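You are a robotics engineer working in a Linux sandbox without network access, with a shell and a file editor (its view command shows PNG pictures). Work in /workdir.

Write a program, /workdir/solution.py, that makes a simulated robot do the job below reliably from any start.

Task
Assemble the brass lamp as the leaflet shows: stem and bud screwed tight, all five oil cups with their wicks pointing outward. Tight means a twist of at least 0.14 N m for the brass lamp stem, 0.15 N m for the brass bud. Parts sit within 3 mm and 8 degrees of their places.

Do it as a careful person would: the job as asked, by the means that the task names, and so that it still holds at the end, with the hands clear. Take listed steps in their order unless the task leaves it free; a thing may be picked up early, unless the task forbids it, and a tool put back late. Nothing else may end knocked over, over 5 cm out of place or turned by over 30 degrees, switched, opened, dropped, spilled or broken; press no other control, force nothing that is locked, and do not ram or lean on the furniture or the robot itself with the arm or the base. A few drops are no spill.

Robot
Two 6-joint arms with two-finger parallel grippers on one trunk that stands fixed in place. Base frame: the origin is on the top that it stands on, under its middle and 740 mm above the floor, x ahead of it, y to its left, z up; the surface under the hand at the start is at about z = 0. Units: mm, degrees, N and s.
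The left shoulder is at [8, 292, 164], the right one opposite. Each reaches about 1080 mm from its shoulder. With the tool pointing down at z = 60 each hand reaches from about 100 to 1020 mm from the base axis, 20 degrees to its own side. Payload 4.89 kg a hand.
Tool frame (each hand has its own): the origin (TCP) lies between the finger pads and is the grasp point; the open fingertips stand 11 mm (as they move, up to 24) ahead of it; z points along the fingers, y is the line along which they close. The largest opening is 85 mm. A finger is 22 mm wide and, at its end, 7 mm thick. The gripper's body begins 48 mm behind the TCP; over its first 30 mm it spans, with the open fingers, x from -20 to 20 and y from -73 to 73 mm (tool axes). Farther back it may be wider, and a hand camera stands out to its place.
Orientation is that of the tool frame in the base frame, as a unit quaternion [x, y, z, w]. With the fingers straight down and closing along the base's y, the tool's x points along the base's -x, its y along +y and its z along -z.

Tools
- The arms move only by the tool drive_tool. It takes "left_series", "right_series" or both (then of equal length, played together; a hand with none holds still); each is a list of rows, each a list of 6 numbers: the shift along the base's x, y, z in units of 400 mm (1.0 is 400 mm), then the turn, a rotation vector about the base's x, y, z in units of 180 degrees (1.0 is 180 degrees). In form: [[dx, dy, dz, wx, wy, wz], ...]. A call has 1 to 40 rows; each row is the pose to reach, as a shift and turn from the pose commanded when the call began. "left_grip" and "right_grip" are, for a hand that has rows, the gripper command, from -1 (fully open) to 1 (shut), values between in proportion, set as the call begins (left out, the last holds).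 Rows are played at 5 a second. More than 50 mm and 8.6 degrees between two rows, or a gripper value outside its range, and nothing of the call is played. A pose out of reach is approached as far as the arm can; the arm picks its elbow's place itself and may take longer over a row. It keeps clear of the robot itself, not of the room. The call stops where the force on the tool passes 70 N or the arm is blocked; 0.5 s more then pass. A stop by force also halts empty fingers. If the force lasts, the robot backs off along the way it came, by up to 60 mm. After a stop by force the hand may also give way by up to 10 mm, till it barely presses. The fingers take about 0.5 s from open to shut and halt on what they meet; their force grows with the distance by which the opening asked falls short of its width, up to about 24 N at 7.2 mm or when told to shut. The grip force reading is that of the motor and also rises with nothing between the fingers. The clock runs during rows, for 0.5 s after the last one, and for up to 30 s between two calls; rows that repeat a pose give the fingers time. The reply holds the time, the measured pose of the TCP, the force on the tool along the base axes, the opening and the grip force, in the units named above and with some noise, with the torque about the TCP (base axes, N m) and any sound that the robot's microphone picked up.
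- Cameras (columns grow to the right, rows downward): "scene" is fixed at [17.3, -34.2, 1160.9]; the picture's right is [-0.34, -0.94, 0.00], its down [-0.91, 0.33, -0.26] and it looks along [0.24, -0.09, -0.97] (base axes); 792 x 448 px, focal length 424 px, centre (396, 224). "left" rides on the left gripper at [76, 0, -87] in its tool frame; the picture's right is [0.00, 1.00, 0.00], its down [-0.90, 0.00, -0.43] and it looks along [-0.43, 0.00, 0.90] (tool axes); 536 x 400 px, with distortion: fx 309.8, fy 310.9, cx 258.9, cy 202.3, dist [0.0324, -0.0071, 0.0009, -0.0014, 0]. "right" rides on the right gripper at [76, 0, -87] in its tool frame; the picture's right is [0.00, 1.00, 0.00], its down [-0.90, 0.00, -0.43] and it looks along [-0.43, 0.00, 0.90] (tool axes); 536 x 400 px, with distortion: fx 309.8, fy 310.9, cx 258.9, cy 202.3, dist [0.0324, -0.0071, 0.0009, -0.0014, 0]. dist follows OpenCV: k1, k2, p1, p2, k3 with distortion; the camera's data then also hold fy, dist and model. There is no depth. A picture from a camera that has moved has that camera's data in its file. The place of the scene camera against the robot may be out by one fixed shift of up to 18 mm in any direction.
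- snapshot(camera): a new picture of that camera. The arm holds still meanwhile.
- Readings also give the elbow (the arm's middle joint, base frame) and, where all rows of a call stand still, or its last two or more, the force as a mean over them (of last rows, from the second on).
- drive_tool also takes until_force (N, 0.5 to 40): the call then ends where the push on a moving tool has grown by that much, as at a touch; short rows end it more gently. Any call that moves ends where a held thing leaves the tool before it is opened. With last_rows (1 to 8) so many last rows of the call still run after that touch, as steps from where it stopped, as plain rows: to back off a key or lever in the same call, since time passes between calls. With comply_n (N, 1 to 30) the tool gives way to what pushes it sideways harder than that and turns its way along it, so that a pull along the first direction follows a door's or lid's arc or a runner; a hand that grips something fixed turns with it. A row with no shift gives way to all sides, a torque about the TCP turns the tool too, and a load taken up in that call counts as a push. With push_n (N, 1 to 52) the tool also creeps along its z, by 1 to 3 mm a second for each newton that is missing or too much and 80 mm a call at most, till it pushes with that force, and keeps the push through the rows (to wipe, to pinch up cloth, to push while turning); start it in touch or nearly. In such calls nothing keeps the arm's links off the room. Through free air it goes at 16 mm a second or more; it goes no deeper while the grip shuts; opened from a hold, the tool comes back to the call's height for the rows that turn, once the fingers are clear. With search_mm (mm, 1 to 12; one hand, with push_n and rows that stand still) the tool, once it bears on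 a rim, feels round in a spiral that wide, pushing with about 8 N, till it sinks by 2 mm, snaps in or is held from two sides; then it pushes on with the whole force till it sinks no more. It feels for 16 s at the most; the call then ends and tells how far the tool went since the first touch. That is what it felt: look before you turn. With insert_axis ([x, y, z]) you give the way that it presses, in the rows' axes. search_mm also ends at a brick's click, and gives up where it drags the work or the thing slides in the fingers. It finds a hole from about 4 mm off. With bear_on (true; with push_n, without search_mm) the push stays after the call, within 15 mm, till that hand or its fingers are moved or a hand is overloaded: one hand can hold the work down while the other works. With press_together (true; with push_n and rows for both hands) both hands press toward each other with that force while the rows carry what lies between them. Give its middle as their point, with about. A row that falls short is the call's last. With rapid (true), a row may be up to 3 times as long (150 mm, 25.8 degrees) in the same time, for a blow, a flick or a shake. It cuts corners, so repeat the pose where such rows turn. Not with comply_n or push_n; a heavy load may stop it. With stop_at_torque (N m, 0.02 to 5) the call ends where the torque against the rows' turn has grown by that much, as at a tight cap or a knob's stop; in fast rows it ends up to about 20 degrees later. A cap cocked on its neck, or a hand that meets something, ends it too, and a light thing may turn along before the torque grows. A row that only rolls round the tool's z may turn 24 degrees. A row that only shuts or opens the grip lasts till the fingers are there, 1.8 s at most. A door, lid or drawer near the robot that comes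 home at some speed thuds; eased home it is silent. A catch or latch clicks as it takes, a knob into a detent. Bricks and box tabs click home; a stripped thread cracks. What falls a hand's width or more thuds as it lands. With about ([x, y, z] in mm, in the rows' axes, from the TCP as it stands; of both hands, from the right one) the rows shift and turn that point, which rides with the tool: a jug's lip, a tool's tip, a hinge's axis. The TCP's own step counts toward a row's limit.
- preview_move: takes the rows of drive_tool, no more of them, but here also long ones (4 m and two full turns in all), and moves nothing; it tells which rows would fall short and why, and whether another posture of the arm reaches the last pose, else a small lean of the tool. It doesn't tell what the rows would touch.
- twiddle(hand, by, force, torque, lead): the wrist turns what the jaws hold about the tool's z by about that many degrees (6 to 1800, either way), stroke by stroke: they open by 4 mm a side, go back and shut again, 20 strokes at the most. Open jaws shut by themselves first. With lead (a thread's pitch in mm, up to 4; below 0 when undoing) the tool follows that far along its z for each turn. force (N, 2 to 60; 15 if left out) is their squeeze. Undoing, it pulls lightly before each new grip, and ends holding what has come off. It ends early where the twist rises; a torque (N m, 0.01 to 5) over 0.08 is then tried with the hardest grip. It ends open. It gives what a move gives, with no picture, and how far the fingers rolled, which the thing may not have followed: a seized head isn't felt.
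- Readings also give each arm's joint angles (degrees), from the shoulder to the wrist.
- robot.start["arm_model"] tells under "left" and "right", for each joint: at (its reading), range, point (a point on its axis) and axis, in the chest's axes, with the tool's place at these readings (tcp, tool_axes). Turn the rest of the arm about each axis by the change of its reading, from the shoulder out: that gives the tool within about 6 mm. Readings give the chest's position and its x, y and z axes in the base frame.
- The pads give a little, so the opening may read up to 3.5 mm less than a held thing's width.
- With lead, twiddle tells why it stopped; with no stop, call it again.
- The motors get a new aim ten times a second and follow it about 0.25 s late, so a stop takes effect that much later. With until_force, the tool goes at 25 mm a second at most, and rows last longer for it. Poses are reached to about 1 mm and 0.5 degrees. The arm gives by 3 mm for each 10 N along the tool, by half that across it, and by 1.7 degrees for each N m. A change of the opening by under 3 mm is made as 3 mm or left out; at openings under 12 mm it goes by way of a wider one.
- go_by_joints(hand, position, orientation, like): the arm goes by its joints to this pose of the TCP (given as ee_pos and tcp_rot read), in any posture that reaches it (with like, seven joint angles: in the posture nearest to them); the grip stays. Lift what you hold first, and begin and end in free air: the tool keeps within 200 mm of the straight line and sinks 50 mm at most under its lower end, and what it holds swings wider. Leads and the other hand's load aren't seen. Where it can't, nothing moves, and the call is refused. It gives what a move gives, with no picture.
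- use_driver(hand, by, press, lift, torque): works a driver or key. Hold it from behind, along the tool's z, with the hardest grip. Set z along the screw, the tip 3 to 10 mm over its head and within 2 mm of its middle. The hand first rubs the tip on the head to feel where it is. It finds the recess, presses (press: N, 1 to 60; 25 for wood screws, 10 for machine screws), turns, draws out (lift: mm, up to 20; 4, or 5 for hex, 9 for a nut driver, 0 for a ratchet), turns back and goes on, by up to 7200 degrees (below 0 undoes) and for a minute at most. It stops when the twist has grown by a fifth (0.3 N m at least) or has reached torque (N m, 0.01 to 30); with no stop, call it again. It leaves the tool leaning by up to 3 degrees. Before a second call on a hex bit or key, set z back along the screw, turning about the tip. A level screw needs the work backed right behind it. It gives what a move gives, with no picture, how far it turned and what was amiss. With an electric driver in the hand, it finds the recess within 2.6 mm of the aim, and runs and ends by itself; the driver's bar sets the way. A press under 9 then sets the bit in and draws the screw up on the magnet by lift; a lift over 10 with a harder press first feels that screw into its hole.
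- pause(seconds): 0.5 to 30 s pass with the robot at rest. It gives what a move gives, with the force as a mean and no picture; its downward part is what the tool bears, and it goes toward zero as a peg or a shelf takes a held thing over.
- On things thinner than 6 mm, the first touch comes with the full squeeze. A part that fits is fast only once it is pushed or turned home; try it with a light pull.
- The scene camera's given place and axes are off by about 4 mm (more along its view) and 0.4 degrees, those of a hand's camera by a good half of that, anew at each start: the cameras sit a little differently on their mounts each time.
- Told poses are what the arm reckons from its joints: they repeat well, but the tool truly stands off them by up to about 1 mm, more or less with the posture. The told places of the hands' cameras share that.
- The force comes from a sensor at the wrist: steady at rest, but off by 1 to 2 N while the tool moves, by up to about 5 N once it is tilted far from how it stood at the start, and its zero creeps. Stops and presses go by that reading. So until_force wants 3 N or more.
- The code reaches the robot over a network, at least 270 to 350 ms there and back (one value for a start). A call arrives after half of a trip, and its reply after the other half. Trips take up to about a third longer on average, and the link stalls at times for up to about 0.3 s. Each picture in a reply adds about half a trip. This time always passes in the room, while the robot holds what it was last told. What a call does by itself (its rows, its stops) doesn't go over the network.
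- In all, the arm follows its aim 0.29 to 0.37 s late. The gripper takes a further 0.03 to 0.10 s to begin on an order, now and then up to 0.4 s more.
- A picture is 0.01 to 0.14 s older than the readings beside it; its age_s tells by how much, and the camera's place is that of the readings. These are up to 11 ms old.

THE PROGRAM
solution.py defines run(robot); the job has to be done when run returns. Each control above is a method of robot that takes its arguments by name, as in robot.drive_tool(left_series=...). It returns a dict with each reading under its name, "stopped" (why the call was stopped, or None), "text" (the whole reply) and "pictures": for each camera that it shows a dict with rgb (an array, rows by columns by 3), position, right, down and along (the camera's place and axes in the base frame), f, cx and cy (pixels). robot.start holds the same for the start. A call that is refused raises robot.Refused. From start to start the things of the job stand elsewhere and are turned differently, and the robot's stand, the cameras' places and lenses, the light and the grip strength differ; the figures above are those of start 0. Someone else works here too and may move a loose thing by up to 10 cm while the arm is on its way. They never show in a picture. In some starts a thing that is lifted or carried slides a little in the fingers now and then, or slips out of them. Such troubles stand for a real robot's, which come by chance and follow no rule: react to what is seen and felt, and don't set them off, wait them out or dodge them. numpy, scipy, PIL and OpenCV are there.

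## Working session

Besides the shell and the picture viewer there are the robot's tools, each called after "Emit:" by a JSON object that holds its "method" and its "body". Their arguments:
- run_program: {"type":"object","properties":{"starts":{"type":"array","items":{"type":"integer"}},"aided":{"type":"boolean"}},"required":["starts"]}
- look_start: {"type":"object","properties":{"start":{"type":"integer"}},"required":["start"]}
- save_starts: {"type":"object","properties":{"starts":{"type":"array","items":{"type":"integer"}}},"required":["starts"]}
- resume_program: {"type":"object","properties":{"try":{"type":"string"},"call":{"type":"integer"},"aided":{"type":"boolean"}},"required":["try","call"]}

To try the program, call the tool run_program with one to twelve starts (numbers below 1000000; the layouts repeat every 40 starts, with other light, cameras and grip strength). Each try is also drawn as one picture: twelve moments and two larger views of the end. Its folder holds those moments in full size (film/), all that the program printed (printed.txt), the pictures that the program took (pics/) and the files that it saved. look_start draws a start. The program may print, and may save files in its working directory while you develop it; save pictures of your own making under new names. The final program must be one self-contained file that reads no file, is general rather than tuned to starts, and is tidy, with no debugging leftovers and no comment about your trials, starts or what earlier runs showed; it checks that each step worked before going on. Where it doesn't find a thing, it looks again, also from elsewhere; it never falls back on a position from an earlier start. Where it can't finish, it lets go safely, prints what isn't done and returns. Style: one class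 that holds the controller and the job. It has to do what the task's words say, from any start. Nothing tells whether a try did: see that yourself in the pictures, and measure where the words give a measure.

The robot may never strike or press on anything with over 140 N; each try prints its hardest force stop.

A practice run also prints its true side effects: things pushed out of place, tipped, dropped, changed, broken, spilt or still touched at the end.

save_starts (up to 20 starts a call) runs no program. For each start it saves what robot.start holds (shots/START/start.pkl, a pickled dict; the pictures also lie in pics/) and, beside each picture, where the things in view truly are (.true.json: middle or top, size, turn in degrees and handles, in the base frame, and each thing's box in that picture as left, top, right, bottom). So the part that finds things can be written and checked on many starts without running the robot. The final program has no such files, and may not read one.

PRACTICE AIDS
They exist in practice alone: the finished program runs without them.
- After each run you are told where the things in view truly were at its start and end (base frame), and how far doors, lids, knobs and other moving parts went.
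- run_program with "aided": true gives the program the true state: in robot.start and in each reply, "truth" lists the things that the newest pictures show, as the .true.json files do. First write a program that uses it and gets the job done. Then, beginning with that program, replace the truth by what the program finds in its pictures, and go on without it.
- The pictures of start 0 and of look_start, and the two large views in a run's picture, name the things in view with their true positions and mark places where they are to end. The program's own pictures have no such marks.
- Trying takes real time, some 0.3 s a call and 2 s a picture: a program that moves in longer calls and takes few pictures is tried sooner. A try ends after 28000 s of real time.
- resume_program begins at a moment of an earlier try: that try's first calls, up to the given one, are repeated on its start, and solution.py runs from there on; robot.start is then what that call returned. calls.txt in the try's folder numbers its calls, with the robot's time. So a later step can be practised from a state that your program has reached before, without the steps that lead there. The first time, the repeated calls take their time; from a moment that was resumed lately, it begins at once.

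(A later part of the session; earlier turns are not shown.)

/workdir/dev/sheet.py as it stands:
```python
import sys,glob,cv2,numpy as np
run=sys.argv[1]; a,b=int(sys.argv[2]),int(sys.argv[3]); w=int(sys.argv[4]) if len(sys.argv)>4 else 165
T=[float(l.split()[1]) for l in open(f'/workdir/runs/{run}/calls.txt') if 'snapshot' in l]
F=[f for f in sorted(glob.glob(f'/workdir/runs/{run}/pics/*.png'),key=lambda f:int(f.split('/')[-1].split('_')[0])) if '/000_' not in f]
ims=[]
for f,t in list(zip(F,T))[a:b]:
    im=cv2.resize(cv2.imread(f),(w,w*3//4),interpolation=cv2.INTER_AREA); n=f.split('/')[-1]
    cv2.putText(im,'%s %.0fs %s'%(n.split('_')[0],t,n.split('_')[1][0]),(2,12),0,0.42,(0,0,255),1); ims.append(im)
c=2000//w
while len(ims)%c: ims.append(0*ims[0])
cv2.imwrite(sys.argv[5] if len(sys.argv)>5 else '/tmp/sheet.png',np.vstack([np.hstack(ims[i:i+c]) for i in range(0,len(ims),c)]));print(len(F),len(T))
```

```bash
cd /workdir && sed -n 1,20p solution.py && sed -n 795,884p solution.py && sed -n 1160,1420p solution.py
```

```text
"""Assembles the brass lamp: stem, bracket, bud and five oil cups.

Poses are 4x4 matrices in the base frame; lengths are in mm and angles in degrees.
"""
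import functools
import itertools
from types import SimpleNamespace

import cv2
import numpy as np
from scipy import ndimage, sparse
from scipy.spatial.transform import Rotation

X, Y, Z = np.eye(3)
HANDS = ("left", "right")
OTHER = {"left": "right", "right": "left"}


# ---------------------------------------------------------------- poses



# ---------------------------------------------------------------- ways to hold a part

# For each family of grips: the height on the part at which the pads touch, the width there, the openings to come
# with, how far the fingertips may reach past that height, the headings of the jaws with how far their middle lies
# off the part's axis, and how much the family is disliked. A cup is taken across its bowl near the rim, along its
# spout, across its bowl near the bottom (where it lies upside down) or by its pin.
ALL_ROUND = [(angle, 0) for angle in range(0, 360, 15)]
BESIDE_SPOUT = [(angle, 0) for angle, _ in ALL_ROUND if abs(wrap(angle, 180)) <= 45]
GRIP_FAMILIES = {
    "stem": [(66, 30, (48,), (11, 6), ALL_ROUND, 0)],
    "bracket": [(20, 30, (48,), (6, 2), ALL_ROUND, 0)],
    "bud": [(20, 26, (44, 37), (11, 7, 3), ALL_ROUND, 0)],
    "cup": [(26, 42, (58, 51), (15, 10, 5), BESIDE_SPOUT, 0),
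            (26, 51, (66, 60), (15, 10, 5), [(90, -4.5), (270, 4.5)], 12),
            (15, 42, (58, 51), (9, 6), BESIDE_SPOUT, 25),
            (5, 8, (24,), (4,), ALL_ROUND[::2], 40)],
}


@functools.cache
def grips_for(kind):
    """The ways to hold a part, each with the tool's pose in the part's frame."""
    grips, top = [], shape_of(kind).skin[:, 2].max()
    for height, width, openings, bites, headings, dislike in GRIP_FAMILIES[kind]:
        for opening, bite, (angle, aside), pitch in itertools.product(openings, bites, headings, range(-180, 180, 15)):
            pose = turn(Z, angle) @ shift(0, aside, height) @ turn(Y, pitch) @ DOWN
            beside_spout = abs(wrap(angle, 180)) ** 2 / 300 if kind == "cup" and width == 42 else 0
            seen_end_on = 25 if kind == "bud" and 0 < pitch < 75 else 0
            skimped = bites[0] - bite + openings[0] - opening
            grips.append(SimpleNamespace(
                pose=pose @ shift(0, 0, bite - fingertip(width)), width=width, opening=opening, pitch=pitch,
                advance=fingertip(width) - fingertip(opening), way=max(bite + top - height + 22, 60),
                cost=dislike + beside_spout + seen_end_on + (pitch / 15) ** 2 + skimped))
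    return grips


def pushes_for(part, move, cost, room_distance):
    """The ways to set the shut fingers behind a part that is to make a move, in the form of grips."""
    points, pushes = carry(part.pose, part.shape.points), []
    lane = shift(middle_of(part)[:2], points[:, 2].min()) @ turn(Z, heading(move))
    along, across, up = carry(invert(lane), points).T
    for aside, height, gap in itertools.product(range(-42, 43, 7), (5, 14, 25), (8, 13, 18, 26)):
        in_the_way = np.abs(across - aside) < 4
        if not (up[in_the_way] > height + 8).any():
            continue
        tip = lane @ shift(along[in_the_way].min() - gap, aside, height)
        if room_distance(carry(tip, 7 * BALL * (1, 1, 0)), part).min() > TIGHT[0]:
            pushes += [SimpleNamespace(
                pose=invert(part.pose) @ tip @ turn(Z, yaw) @ turn(Y, tilt) @ DOWN @ shift(0, 0, -fingertip(0)),
                opening=0, advance=0, way=60, move=move + (gap - 10) * unit(move),
                cost=cost + gap / 2 + height + 2 * abs(aside) + abs(wrap(yaw - 90, 180)) / 15)
                for yaw, tilt in itertools.product(range(0, 360, 30), range(-30, 31, 15))]
    return pushes


# ---------------------------------------------------------------- the job

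PARTS = ("stem", "bracket", "bud") + ("cup",) * 5
THREADED, PITCH = ("stem", "bud"), 1.25
RUN_DOWN_TORQUE, FINAL_TORQUE = 0.2, 0.26
# Heights over its seat at which a part stands on the rim, is surely in the hole, and is as deep as it goes unturned.
DEPTHS = {"stem": (11, 8.3, 5.3), "bracket": (35.6, 20, 0), "bud": (9.4, 7.3, 5.1), "cup": (11, 7, 0)}
FEELING = [radius * level(angle)[:2] for radius, angles in
           ((0, [0]), (1.3, (0, 180, 60, 240, 120, 300)), (2.4, range(30, 390, 40))) for angle in angles]

# The qualities of fit that are asked for, and how far things may be from where they are expected.
FAINT, LIKELY, GOOD, SURE = 0.15, 0.22, 0.3, 0.4
ON_TABLE, ON_THE_SPOT = np.array([0.1, 0.1, 4, 2, 2, 0.4]), np.array([2, 2, 2, 1, 1, 1])
GRIPPED, SLID = np.array([0.5, 1, 1.5, 1, 0.8, 0.25]), np.array([4, 6, 6, 5, 0.8, 3])
TABLE = (np.arange(-150, 800, 6), np.arange(-800, 800, 6), (10, 20, 30, 42))
OVERVIEW = [(300, 260, 20), (300, -80, 20), (300, -400, 20)]
NOOKS = [(80, -170, 20), (520, -330, 20), (200, -560, 20), (470, 0, 20), (100, 170, 20), (520, 330, 20), (200, 520, 20),
         (-60, -250, 20), (-60, 250, 20)]

LONGEST_ROW = 49.0
WORKSPACE = ((90, -560, -50), (650, 560, 300))
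ROBOT_GAP, ROOM_GAP = 42.0, 25.0
END_CAP, LINK_GAPS = 25.0, (20, 20, 25, 22, 20, 10)
TIGHT = (1.5, 5.0)
PARKED = np.array([0.0, -5.0, 52.0, 47.0, 90.0, 0.0])
SWINGS = (0.0, 60.0)
# Ever wider sideways shifts for the first and the last leg of a route.
DETOURS = np.random.default_rng(0).normal(size=(90, 2, 2)) * 190 * np.linspace(0, 1, 90)[:, None, None] ** 0.4


class LampAssembler:
    """Drives the two arms, keeps track of what stands on the table and assembles the lamp."""

            for other in choices:
                apart = np.abs(wrap(other.bearings - choice.bearings[index]))
                other.costs += np.maximum(60 - apart, 0) + np.maximum(min(320 / count, 120) - apart, 0) / 4
        return views

    def locate_lamp(self, views):
        """Updates the lamp's pose, also if it has been moved; tells whether the views show it."""
        lamp = track(self.lamp, views, ON_TABLE, 2)
        if lamp.quality < GOOD:
            moved = find_lamp(lamp.kind, views, lamp.pose[:3, 3], 120)
            lamp = moved if moved.quality > 1.25 * lamp.quality else lamp
        if lamp.quality > LIKELY:
            self.lamp = make_thing(lamp.kind, lamp.pose)
        return lamp.quality > LIKELY

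    def calibrate(self, hand):
        """Finds how a camera really sits on its hand, from views of the foot from four sides."""
        arm = self.arms[hand]
        for _ in range(3):
            views = self.look_round(middle_of(self.lamp), 250, 4, (70, 58), (hand,))
            if len(views) > 2:
                self.locate_lamp(views)
                lamp = fit_mount(self.lamp, views)
                if lamp.quality > GOOD:
                    self.lamp, arm.correction, arm.slack = make_thing(lamp.kind, lamp.pose), lamp.mount_error, 0.5
                    return

    def unmounted(self):
        """The kinds of the parts that are still to go on the lamp, in their order."""
        mounted = [kind for kind, _ in self.lamp.kind] if self.lamp else []
        return [kind for k, kind in enumerate(PARTS) if PARTS[:k].count(kind) >= mounted.count(kind)]

    def unfound(self):
        found = [part.kind for part in self.loose]
        return [kind for kind in dict.fromkeys(self.unmounted()) if found.count(kind) < self.unmounted().count(kind)]

    def take_stock(self, views):
        """Forgets the loose parts that the views show to be gone, and looks for new ones on the table and the lamp."""
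        self.loose = [part for part in self.loose if brass_share(part, views) > 0.5]
        self.discover(views, TABLE, (-2, 26))
        if self.unfound():
            seat = SEAT_HEIGHTS[self.unfound()[0]]
            above = (*(self.lamp.pose[:2, 3:] + np.arange(-96, 97, 6)), seat + np.array([-5, 10, 25, 40]))
            self.discover(views, above, (seat - 25, seat + 30))

    def discover(self, views, axes, floors):
        """Recognises the missing parts that show within a grid."""
        tried = []
        while self.unfound() and len(tried) < 20:
            shown = [screened(view, self.things()) for view in views]
            spots = [spot for spot in brass_spots(shown, axes) if all(length(spot - old) > 12 for old in tried)]
            if not spots:
                break
            for spot in spots:
                near = best_views(shown, spot)
                if len(near) > 1 and self.unfound() and all(thing_distance(part, spot) > 12 for part in self.loose):
                    part = max((recognise(kind, near, spot, max(14, 0.4 * shape_of(kind).size), floors)
                                for kind in self.unfound()), key=lambda thing: thing.evidence)
                    if part.evidence > (10 if part.quality > GOOD else 20):
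                        self.loose.append(make_thing(part.kind, part.pose))
                    else:
                        self.unexplained.append(spot)
            tried += spots

    def survey(self, dips):
        """Looks the whole table over from high up; tells whether the lamp's foot is there."""
        views = [screened(view, []) for spot in OVERVIEW for view in self.look_round(spot, 500, 2, dips)]
        lamps = [find_lamp(self.lamp.kind if self.lamp else (("foot", 0),), best_views(views, spot), spot, 50)
                 for spot in brass_spots(views, TABLE)[:3] if best_views(views, spot)]
        lamp = max(lamps, key=lambda thing: thing.quality, default=None)
        if not lamp or lamp.quality < FAINT:
            return False
        self.lamp = make_thing(lamp.kind, lamp.pose)
        for hand in (self.active, OTHER[self.active]):
            if self.arms[hand].slack > 1:
                self.calibrate(hand)
        for view in views:
            view.pose, view.slack = view.tool @ view.arm.mount @ view.arm.correction, view.arm.slack + 0.7
        self.scenery = find_flat("board", views, 2) + find_flat("leaflet", views, 1)
        self.take_stock(views)
        return True

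    def look_about(self, spot):
        """Looks for parts round a spot on the table."""
        views = self.look_round(spot, 330, 3, (50, 35, 65))
        if views and length(spot - self.lamp.pose[:3, 3]) < 200:
            self.locate_lamp(views)
        if views:
            self.take_stock(views)

    def forget(self, part):
        self.loose = [other for other in self.loose if other is not part]

    def examine(self, part):
        """A part's pose from two close views, or None; a weak fit counts only where it bears out what was thought."""
        middle, floor = middle_of(part), carry(part.pose, part.shape.points)[:, 2].min()
        views = self.look_round(middle, 150 + 0.8 * part.shape.size, 2, but=part)
        if len(views) < 2:
            return None
        if length((middle - self.lamp.pose[:3, 3])[:2]) < 100:
            self.locate_lamp([screened(view, [part]) for view in views])
        views = [screened(view, self.things(part), part) for view in views]
        seen = recognise(part.kind, views, middle, 14, (max(floor - 12, -2), floor + 10), part)
        expected = length(middle_of(seen) - middle) < 10 and length(seen.pose[:3, 2] - part.pose[:3, 2]) < 0.2
        if seen.quality > (LIKELY if expected else GOOD):
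            return make_thing(seen.kind, seen.pose)
        for view in views:
            view.arm.mishaps.append(view.tool)
        return None

    def find(self, kind):
        """A loose part of a kind, freshly examined; where it is missing, the search widens step by step.

        It takes in the part's last place, any brass that wasn't recognised, the whole table and its nooks.
        """
        places, visited = [None] + NOOKS + [None], []
        for _ in range(len(places) + 20):
            part = next((part for part in self.loose if part.kind == kind), None)
            self.unexplained = [spot for spot in self.unexplained if all(length(spot - old) > 30 for old in visited)]
            if part:
                seen = self.examine(part)
                self.forget(part)
                if seen:
                    self.loose.insert(0, seen)
                    return seen
                self.look_about(middle_of(part))
            elif self.unexplained and len(visited) < 8:
                visited.append(self.unexplained.pop())
                self.look_about(visited[-1])
            elif not places:
                break
            elif spot := places.pop(0):
                self.look_about(spot)
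            else:
                self.survey((60, 72) if places else (50, 80))
        return None

    # ------------------------------------------------------------ planning

    def lamp_seats(self, held):
        """The poses in which a held part may go on the lamp."""
        if held.kind == "cup":
            return [self.lamp.pose @ seat_of("cup", k) for k in range(5) if ("cup", k) not in self.lamp.kind]
        yaws = range(-180, 180, 72 if held.kind == "bracket" else 30)
        return [shift(self.lamp.pose[:2, 3], SEAT_HEIGHTS[held.kind]) @ turn(Z, yaw) for yaw in yaws]

    def free_spots(self, room):
        """Some places on the table, apart from each other, that have as much of the wanted room as can be had."""
        spots, chosen = grid(range(170, 440, 30), range(-330, 331, 30), [0]), []
        free = np.min([thing_distance(thing, spots + z * Z) for thing in self.things() for z in (15, 140)], 0)
        costs = length(spots - (300, 0, 0)) / 20 - np.minimum(free, room)
        for k in np.argsort(costs):
            if costs[k] < costs.min() + 25 and all(length(spots[k] - spot) > 50 for spot in chosen):
                chosen.append(spots[k])
        return chosen[:5]

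    def table_seats(self, held):
        """Poses on free parts of the table, as near to upright as the grip on a held part allows."""
        grip = invert(held.pose)
        pitch = lean(grip @ DOWN)
        attitude = turn(unit(np.cross(Z, grip[:3, 2])), max(pitch - np.clip(pitch / 2, 50, 62), 0))
        attitude[2, 3] = -carry(attitude, held.shape.points)[:, 2].min()
        return [shift(spot) @ turn(Z, yaw) @ attitude
                for spot in self.free_spots(held.shape.size + 45) for yaw in range(0, 360, 45)]

    def seat_strain(self, hand, grip, tools):
        """How awkward it is, for each swing, to come down to each tool pose, let go and draw back."""
        ways = ([tools @ shift(0, 0, z) for z in (grip.advance, -25, -grip.way)]
                + [shift(0, 0, z) @ tools for z in (25, 50, 75)])
        return self.strain(hand, ways, grip.opening, TIGHT).reshape(len(SWINGS), len(ways), -1).max(1)

    def plan(self, part, grips, seats_for=None, limit=np.inf):
        """The easiest way to take hold of a part and to bring it to one of the seats, or None."""
        tools = part.pose @ np.array([grip.pose for grip in grips])
        tilts, dislikes, options = lean(tools @ DOWN), [grip.cost for grip in grips], []
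        for hand in HANDS:
            joints, good = arm_joints(self.arms[hand], tools)
            costs = (tilts / 15) ** 2 + np.abs(joints[:, 5]) / 40 + 5 * (hand != self.active) + dislikes
            options += [(costs[k], k, hand) for k in np.flatnonzero(good & (tilts < 68))]
        best = SimpleNamespace(cost=limit, hand=None)
        for cost, k, hand in sorted(options):
            if cost >= best.cost - 3:
                break
            grip = grips[k]
            way = np.array([tools[k] @ shift(0, 0, z) for z in (grip.advance, -12, -25, -37, -49, -grip.way)])
            fingers = carry(way, gripper_points(grip.opening))
            if fingers[..., 2].min() < TIGHT[0] or thing_distance(part, fingers).min() < (1 if grip.opening else 3):
                continue
            onward = ([shift(0, 0, 20) @ way[3]] if grip.opening
                      else [shift(grip.move * share) @ way[0] for share in (0.3, 0.6, 1)])
            cost += 2 * max(10 - thing_distance(self.lamp, fingers).min(), 0)
            costs = cost + self.strain(hand, [*way, *onward], grip.opening, TIGHT, but=part).max(1)
            if seats_for and costs.min() < best.cost:
                seats = np.array(seats_for(make_thing(part.kind, invert(grip.pose))))
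                costs = costs + self.seat_strain(hand, grip, seats @ grip.pose).min(1)
            if costs.min() < best.cost:
                best = altered(best, cost=costs.min(), hand=hand, swing=costs.argmin(), grip=grip, seats_for=seats_for)
        return best if best.hand else None

    def choose_seat(self, hand, seats_for):
        """The seat that is easiest for the part as it is really held, or None."""
        arm = self.arms[hand]
        if not self.still_holds(hand):
            return None
        seats = np.array(seats_for(arm.held))
        tools = seats @ invert(arm.held.pose)
        joint_moves = length(arm_joints(arm, tools)[0] - self.joints(hand))
        costs = self.seat_strain(hand, arm.grip, tools)[self.swing] + joint_moves / 30
        return seats[costs.argmin()] if np.isfinite(costs.min()) else None

    def ways_out(self, part):
        """The short moves along the table that a part is free to make, each with how cramped it leaves the part."""
        directions = np.array([level(angle) for angle in range(0, 360, 15)])
        moves = directions * (55 if part.kind == "cup" else 30)
        points = carry(part.pose, part.shape.points[::3]) + 4 * Z
        free = self.room_distance(points + np.linspace(moves / 3, moves, 3)[:, :, None], part).min((0, 2)) > 0.5
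        halo = (points[::2, None] + 20 * directions[::4]).reshape(-1, 3)
        costs = -12 * np.minimum(self.room_distance(halo + moves[:, None], part), 15).mean(1)
        for link in MAST + [link for arm in self.arms.values() for link in arm_links(arm_points(arm, PARKED))[:2]]:
            costs -= np.minimum(capsule_distance(middle_of(part) + moves, *link), 130)
        astray = np.maximum(box_distance(middle_of(part) + moves, *WORKSPACE), 0)
        free &= astray <= max(box_distance(middle_of(part), *WORKSPACE), 0)
        costs += 2 * astray
        return [(moves[k], costs[k] - costs.min()) for k in np.argsort(costs) if free[k]]

    # ------------------------------------------------------------ handling

    def reach_for(self, part, plan, doubt):
        """Brings the open jaws round a part, after a last look at it; tells whether they got there."""
        hand, grip = plan.hand, plan.grip
        if not self.visit(hand, plan.swing, part.pose @ grip.pose @ shift(0, 0, -grip.way), grip.opening):
            return False
        self.arms[hand].grip = grip
        others = [thing for thing in self.things() if length(middle_of(thing) - middle_of(part)) > 8]
        seen = fit(part, [screened(self.look(hand), others)], doubt, expected=part.pose)
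        goal = (seen if seen.quality > LIKELY else part).pose @ grip.pose
        if seen.quality > LIKELY:
            if self.follow(hand, [goal @ shift(0, 0, -grip.way)] * 2) and self.slide(hand, goal, 4, until_force=6):
                return True
            self.slide(hand, goal @ shift(0, 0, -grip.way), 10)
        self.arms[hand].mishaps.append(goal)
        return False

    def note_released(self, hand):
        """Counts the part that a hand held as loose again, on whatever is below it."""
        arm = self.arms[hand]
        pose = self.tool(hand) @ arm.held.pose
        while (gap := self.room_distance(carry(pose, arm.held.shape.points)).min()) > 3:
            pose = shift(0, 0, -min(gap, 50) / 2) @ pose
        self.loose.insert(0, make_thing(arm.held.kind, pose))
        arm.held = None

    def still_holds(self, hand):
        if self.arms[hand].held and self.opening(hand) < 3:
            self.note_released(hand)
        return self.arms[hand].held is not None

    def let_go(self, hand):
        """Opens the jaws and draws back."""
        grip = self.arms[hand].grip
        if self.arms[hand].held:
```

```bash
cd /workdir && sed -n 1420,1695p solution.py
```

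```text
        if self.arms[hand].held:
            self.note_released(hand)
        self.set_jaws(hand, grip.opening)
        self.slide(hand, self.tool(hand) @ shift(0, 0, -grip.way), 12)

    def track_held(self, hand, view):
        """Updates how the part sits in the jaws; tells whether the view shows that.

        One picture says little about the distance along the line of sight, so that is kept unless the part has slid.
        """
        arm = self.arms[hand]
        sight = middle_of(arm.gripped) - arm.mount[:3, 3]
        frame = turn(Y, heading(sight[[2, 0]]))
        view = screened(view, [self.lamp], make_thing(arm.held.kind, view.tool @ arm.held.pose))
        view = altered(view, pose=invert(view.tool @ frame) @ view.pose, slack=0.1)
        gripped = make_thing(arm.gripped.kind, invert(frame) @ arm.gripped.pose)
        held = fit(gripped, [view], GRIPPED, (2, 1.5, 1, 1, 1, 1), gripped.pose)
        if held.quality < SURE:
            slid = track(gripped, [view], SLID, 8)
            if slid.quality > GOOD and slid.evidence > 1.5 * max(held.evidence, 0) + 10:
                held, arm.gripped = slid, make_thing(slid.kind, frame @ slid.pose)
        if held.quality > LIKELY:
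            arm.held = make_thing(held.kind, frame @ held.pose)
        return held.quality > LIKELY

    def pick(self, part, plan):
        """Grips a part and lifts it off; tells whether it is in the jaws."""
        hand, arm = plan.hand, self.arms[plan.hand]
        if not self.reach_for(part, plan, ON_THE_SPOT):
            return False
        self.set_jaws(hand, 0)
        tool = self.tool(hand)
        if -5 < self.opening(hand) - plan.grip.width < 3:
            self.forget(part)
            arm.held = arm.gripped = make_thing(part.kind, invert(plan.grip.pose))
            self.slide(hand, shift(0, 0, 18 if lean(part.pose) < 15 else 5) @ tool, 3, until_force=12)
            if not self.reading["stopped"]:
                self.slide(hand, self.tool(hand) @ shift(0, 0, -45), 5, until_force=12)
            if not self.still_holds(hand) or not self.reading["stopped"]:
                return self.still_holds(hand)
            self.slide(hand, tool, 2, until_force=5)
        arm.mishaps.append(tool)
        self.let_go(hand)
        return False

    def push(self, part):
        """Pushes a part into the open with the shut fingers; tells whether there was a way to."""
        best = SimpleNamespace(cost=np.inf, grip=None)
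        for move, cost in self.ways_out(part):
            if cost < best.cost and (pushes := pushes_for(part, move, cost, self.room_distance)):
                best = self.plan(part, pushes, None, best.cost) or best
        if best.grip and self.reach_for(part, best, ON_THE_SPOT):
            self.arms[best.hand].mishaps.append(self.tool(best.hand))
            self.slide(best.hand, shift(best.grip.move) @ self.tool(best.hand), 3, until_force=6)
            self.slide(best.hand, shift(-4 * unit(best.grip.move)) @ self.tool(best.hand), 3)
            self.let_go(best.hand)
            self.forget(part)
            self.look_about(middle_of(part) + best.grip.move)
        return best.grip is not None

    def sight_seat(self, hand, seat):
        """From one picture, the tool pose that puts the held part on the seat nearest to a given one, or None."""
        if not (self.still_holds(hand) and self.track_held(hand, view := self.look(hand))):
            return None
        held = self.arms[hand].held
        view = screened(view, [make_thing(held.kind, view.tool @ held.pose)])
        before = self.lamp.pose
        if not self.locate_lamp([view]):
            return None
        seat = shift(self.lamp.pose[:3, 3] - before[:3, 3]) @ seat
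        seat = min(self.lamp_seats(held), key=lambda other: length((other - seat)[:3].ravel()))
        return seat @ invert(held.pose)

    def touch_down(self, hand, goal, offset, above, force):
        """Lowers the held part beside its goal till it touches; gives where the tool stopped, from the goal."""
        raised = shift(self.tool(hand)[:2, 3] - goal[:2, 3], above) @ goal
        self.follow(hand, self.line(self.tool(hand), raised, 6) + [shift(offset, above) @ goal] * 2)
        if self.still_holds(hand):
            self.slide(hand, shift(offset, -3) @ goal, 1.5, until_force=force)
        return self.tool(hand)[:3, 3] - goal[:3, 3]

    def feel_rim(self, hand, goal):
        """The goal as corrected by a touch on the rim, or None where the rim isn't met about where it should be.

        The touch tells what the picture can't: how far along the line of sight the part sits in the jaws.
        """
        arm = self.arms[hand]
        rim, sight = DEPTHS[arm.held.kind][0], goal[:3, :3] @ unit(middle_of(arm.held) - arm.mount[:3, 3])
        error = self.touch_down(hand, goal, 4.5 * unit(goal[:2, 1]), rim + 12, 4)[2] - rim
        along = (error - np.clip(error, -1.2, 1.2)) * sight[2] / (sight[2] ** 2 + 0.1)
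        return shift(along * sight[:2], error) @ goal if self.still_holds(hand) and abs(error) < 7 else None

    def insert(self, hand, goal, free):
        """Lowers the held part by feel, given the force read in free air; tells whether it went in.

        Where it meets the rim it tries again close by: first the way the rim pushes it, then round the lowest touch.
        """
        rim, entered, home = DEPTHS[self.arms[hand].held.kind]
        offsets, heights, pushes = list(FEELING), [rim], 0
        while offsets and len(heights) < len(FEELING) + 5 and pushes < 3:
            offset = offsets.pop(0)
            *here, height = self.touch_down(hand, goal, offset, heights[-1] + 4, 4 + 2 * pushes)
            aside = (self.force(hand) - free)[:2]
            if entered <= height < min(heights) - 0.7:
                offsets = [here + step for step in FEELING]
            if height < entered or length(aside) > 1.2:
                offsets.insert(0, offset + 0.6 * aside / max(length(aside), 1.5))
            heights.append(height)
            pushes += height < entered
            if not (self.still_holds(hand) and home + 2 < height < rim + 3):
                break
        return self.still_holds(hand) and heights[-1] < entered

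    def set_in(self, hand, seat):
        """From above a seat, brings the held part into it by sight and by feel; tells whether it went in."""
        goal = self.sight_seat(hand, seat)
        if goal is None or length((self.tool(hand) - goal)[:2, 3]) > 15:
            return False
        self.slide(hand, shift(0, 0, (self.tool(hand) - goal)[2, 3]) @ goal, 5)
        if not (self.still_holds(hand)
                and self.slide(hand, shift(0, 0, DEPTHS[self.arms[hand].held.kind][0] + 12) @ goal, 5, until_force=6)):
            return False
        goal, free = self.sight_seat(hand, seat), self.force(hand)
        goal = None if goal is None else self.feel_rim(hand, goal)
        return goal is not None and self.insert(hand, goal, free)

    def put_on_lamp(self, hand):
        """Carries the held part to the lamp and sets it in its seat; tells whether the hand is empty."""
        for _ in range(3):
            seat = self.choose_seat(hand, self.lamp_seats)
            if seat is None:
                break
            clear = self.lamp.shape.skin[:, 2].max() + 18 - seat[2, 3]
            if self.travel(hand, shift(0, 0, clear) @ seat @ invert(self.arms[hand].held.pose)):
                if self.set_in(hand, seat):
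                    self.let_go(hand)
                else:
                    self.lift(hand)
        return not self.still_holds(hand)

    def put_down(self, hand):
        """Sets the held part on a free part of the table, or else on what is below it."""
        arm = self.arms[hand]
        for _ in range(3):
            seat = self.choose_seat(hand, self.table_seats)
            if seat is None or self.travel(hand, shift(0, 0, 50) @ seat @ invert(arm.held.pose)):
                break
        if self.still_holds(hand):
            height = carry(self.tool(hand) @ arm.held.pose, arm.held.shape.points)[:, 2].min()
            self.slide(hand, shift(0, 0, -height - 5) @ self.tool(hand), 2, until_force=4)
            self.let_go(hand)

    def bring(self, part):
        """Takes a part to the lamp or, where no grip allows that, to a better place and attitude on the table.

        Tells whether anything could be tried.
        """
        grips = grips_for(part.kind)
        plan = self.plan(part, grips, self.lamp_seats, 120)
        if not plan or plan.cost > 70:
            plan = self.plan(part, grips, self.table_seats, plan.cost - 30 if plan else np.inf) or plan
        if (not plan or plan.cost - plan.grip.cost > 85) and middle_of(part)[2] < 60 and self.push(part):
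            return True
        if plan and self.pick(part, plan):
            self.track_held(plan.hand, self.look(plan.hand))
            if plan.seats_for == self.table_seats or not self.put_on_lamp(plan.hand):
                self.put_down(plan.hand)
        return plan is not None

    def twiddle(self, hand, angle, torque):
        """Turns what is between the jaws; tells whether the twist rose to the torque."""
        self.reading = self.robot.twiddle(hand=hand, by=angle, force=20, torque=torque, lead=np.copysign(PITCH, angle))
        return "twist" in (self.reading["stopped"] or "")

    def screw(self, part, undo):
        """Screws down a part that stands on its thread, or undoes one that is cocked; tells whether it came tight."""
        upright = make_thing(part.kind, shift(self.lamp.pose[:2, 3], part.pose[2, 3]))
        known = self.loose
        self.loose = [upright if other is part else other for other in known]
        plan = self.plan(upright, [grip for grip in grips_for(part.kind) if grip.pitch == 0])
        tight = False
        if plan and self.reach_for(upright, plan, (0.1, 0.1, 1, 0.7, 0.7, 1)):
            if undo:
                self.twiddle(plan.hand, -900, 2 * FINAL_TORQUE)
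            elif tight := any(self.twiddle(plan.hand, 900, RUN_DOWN_TORQUE) for _ in range(3)):
                self.twiddle(plan.hand, 90, FINAL_TORQUE)
            self.let_go(plan.hand)
        self.loose = known
        return tight

    # ------------------------------------------------------------ the steps

    def misfit(self, part):
        """For the nearest free seat: its socket, and how far the part is aside, above and turned from it."""
        sockets = [k for k in range(5 if part.kind == "cup" else 1) if (part.kind, k) not in self.lamp.kind]
        offsets = {k: invert(self.lamp.pose @ seat_of(part.kind, k)) @ part.pose for k in sockets}
        socket = min(sockets, key=lambda k: length(offsets[k][:3, 3]))
        offset = offsets[socket]
        turned = length(rotation_between(np.eye(4), offset)) if part.kind == "cup" else lean(offset)
        return SimpleNamespace(socket=socket, aside=length(offset[:2, 3]), above=offset[2, 3], turned=turned)

    def mount(self, kind):
        """Puts one more part on the lamp, looking after each move at what came of it; tells whether it sits."""
        turns, tight = 0, kind not in THREADED
        for attempt in range(1, 20):
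            part = self.find(kind)
            if not part:
                break
            off = self.misfit(part)
            if off.aside < 2.5 and abs(off.above) < 2 and off.turned < 5 and tight:
                yaw = heading((part if kind == "bracket" else self.lamp).pose[:3, 0])
                places = self.lamp.kind + ((kind, off.socket),)
                self.lamp = make_thing(places, shift(self.lamp.pose[:3, 3]) @ turn(Z, yaw))
                self.tight_heading = yaw if kind == "bud" else self.tight_heading
                self.loose = sorted(self.loose[1:], key=lambda other: length(middle_of(other) - self.lamp.pose[:3, 3]))
                return True
            if kind in THREADED and off.aside < 4 and off.above < DEPTHS[kind][1] + 1 and off.turned < 10 and turns < 3:
                tight, turns = self.screw(part, undo=tight), turns + 1
            else:
                turns, tight = 0, kind not in THREADED
                if not self.bring(part):
                    self.loose.append(self.loose.pop(0))
                if attempt % 7 == 0:
                    self.loose = [other for other in self.loose if other.kind == kind]
                    self.survey((72, 60))
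        return False

    def inspect(self):
        """Looks the finished lamp over; what no longer sits right or may have been turned back is loose again."""
        views = self.look_round(self.lamp.pose[:3, 3] + 140 * Z, 240, 3)
        if not views or not self.locate_lamp(views):
            return
        for place in self.lamp.kind:
            seat = self.lamp.pose @ seat_of(*place)
            part, wrong = make_thing(place[0], seat), False
            if part.kind == "bud":
                wrong = wrap(heading(seat[:3, 0]) - self.tight_heading, SPINS["bracket"]) > 2
            elif part.kind == "cup":
                part = track(part, views, (3, 3, 8, 2, 2, 2))
                wrong = (part.quality < LIKELY or length((part.pose - seat)[:3, 3]) > 3
                         or length(rotation_between(seat, part.pose)) > 6.5)
            if wrong:
                self.lamp = make_thing(tuple(other for other in self.lamp.kind if other != place), self.lamp.pose)
                self.loose.insert(0, make_thing(part.kind, part.pose))

    def assemble(self):
        for hand in HANDS:
            self.slide(hand, shift(0, 0, max(400 - self.tool(hand)[2, 3], 0)) @ self.tool(hand), 45)
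        if not any(self.survey(dips) for dips in ((72, 60), (60, 72), (50, 80))):
            return
        for _ in range(3):
            if not all(map(self.mount, self.unmounted())):
                return
            self.inspect()
            if not self.unmounted():
                return

    def finish(self):
        """Leaves the hands empty and clear, and says what isn't done."""
        if self.unmounted():
            print("Not done; still to go on the lamp:", ", ".join(self.unmounted()))
        else:
            print("The lamp is assembled.")
        self.put_down(self.active)
        for hand in (self.active, OTHER[self.active]):
            self.park(hand)


def run(robot):
    assembler = LampAssembler(robot)
    try:
        assembler.assemble()
    except robot.Refused as refusal:
        print("The robot refused a move:", refusal)
    finally:
        assembler.finish()
```

```bash
cd /workdir && for r in 041_start231 041_start233 042_start235 042_start236 042_start237 042_start238 042_start239; do python3 dev/sheet.py $r 14 220 124 /tmp/t_$r.png; done; python3 - <<'E'
import cv2,numpy as np
def st(rs,out):
    ims=[]
    for r in rs:
        im=cv2.imread(f'/tmp/t_{r}.png'); bar=np.full((22,im.shape[1],3),255,np.uint8); cv2.putText(bar,r,(4,17),0,0.6,(0,0,0),2); ims+= [bar,im]
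    cv2.imwrite(out,np.vstack(ims)); print(np.vstack(ims).shape)
st(['041_start231','041_start233','042_start235'],'/tmp/u1.png')
st(['042_start236','042_start237'],'/tmp/u2.png')
st(['042_start238','042_start239'],'/tmp/u3.png')
E
```

```text
101 101
97 97
87 87
97 97
102 102
104 104
91 91
(1647, 1984, 3)
(1160, 1984, 3)
(1067, 1984, 3)
```

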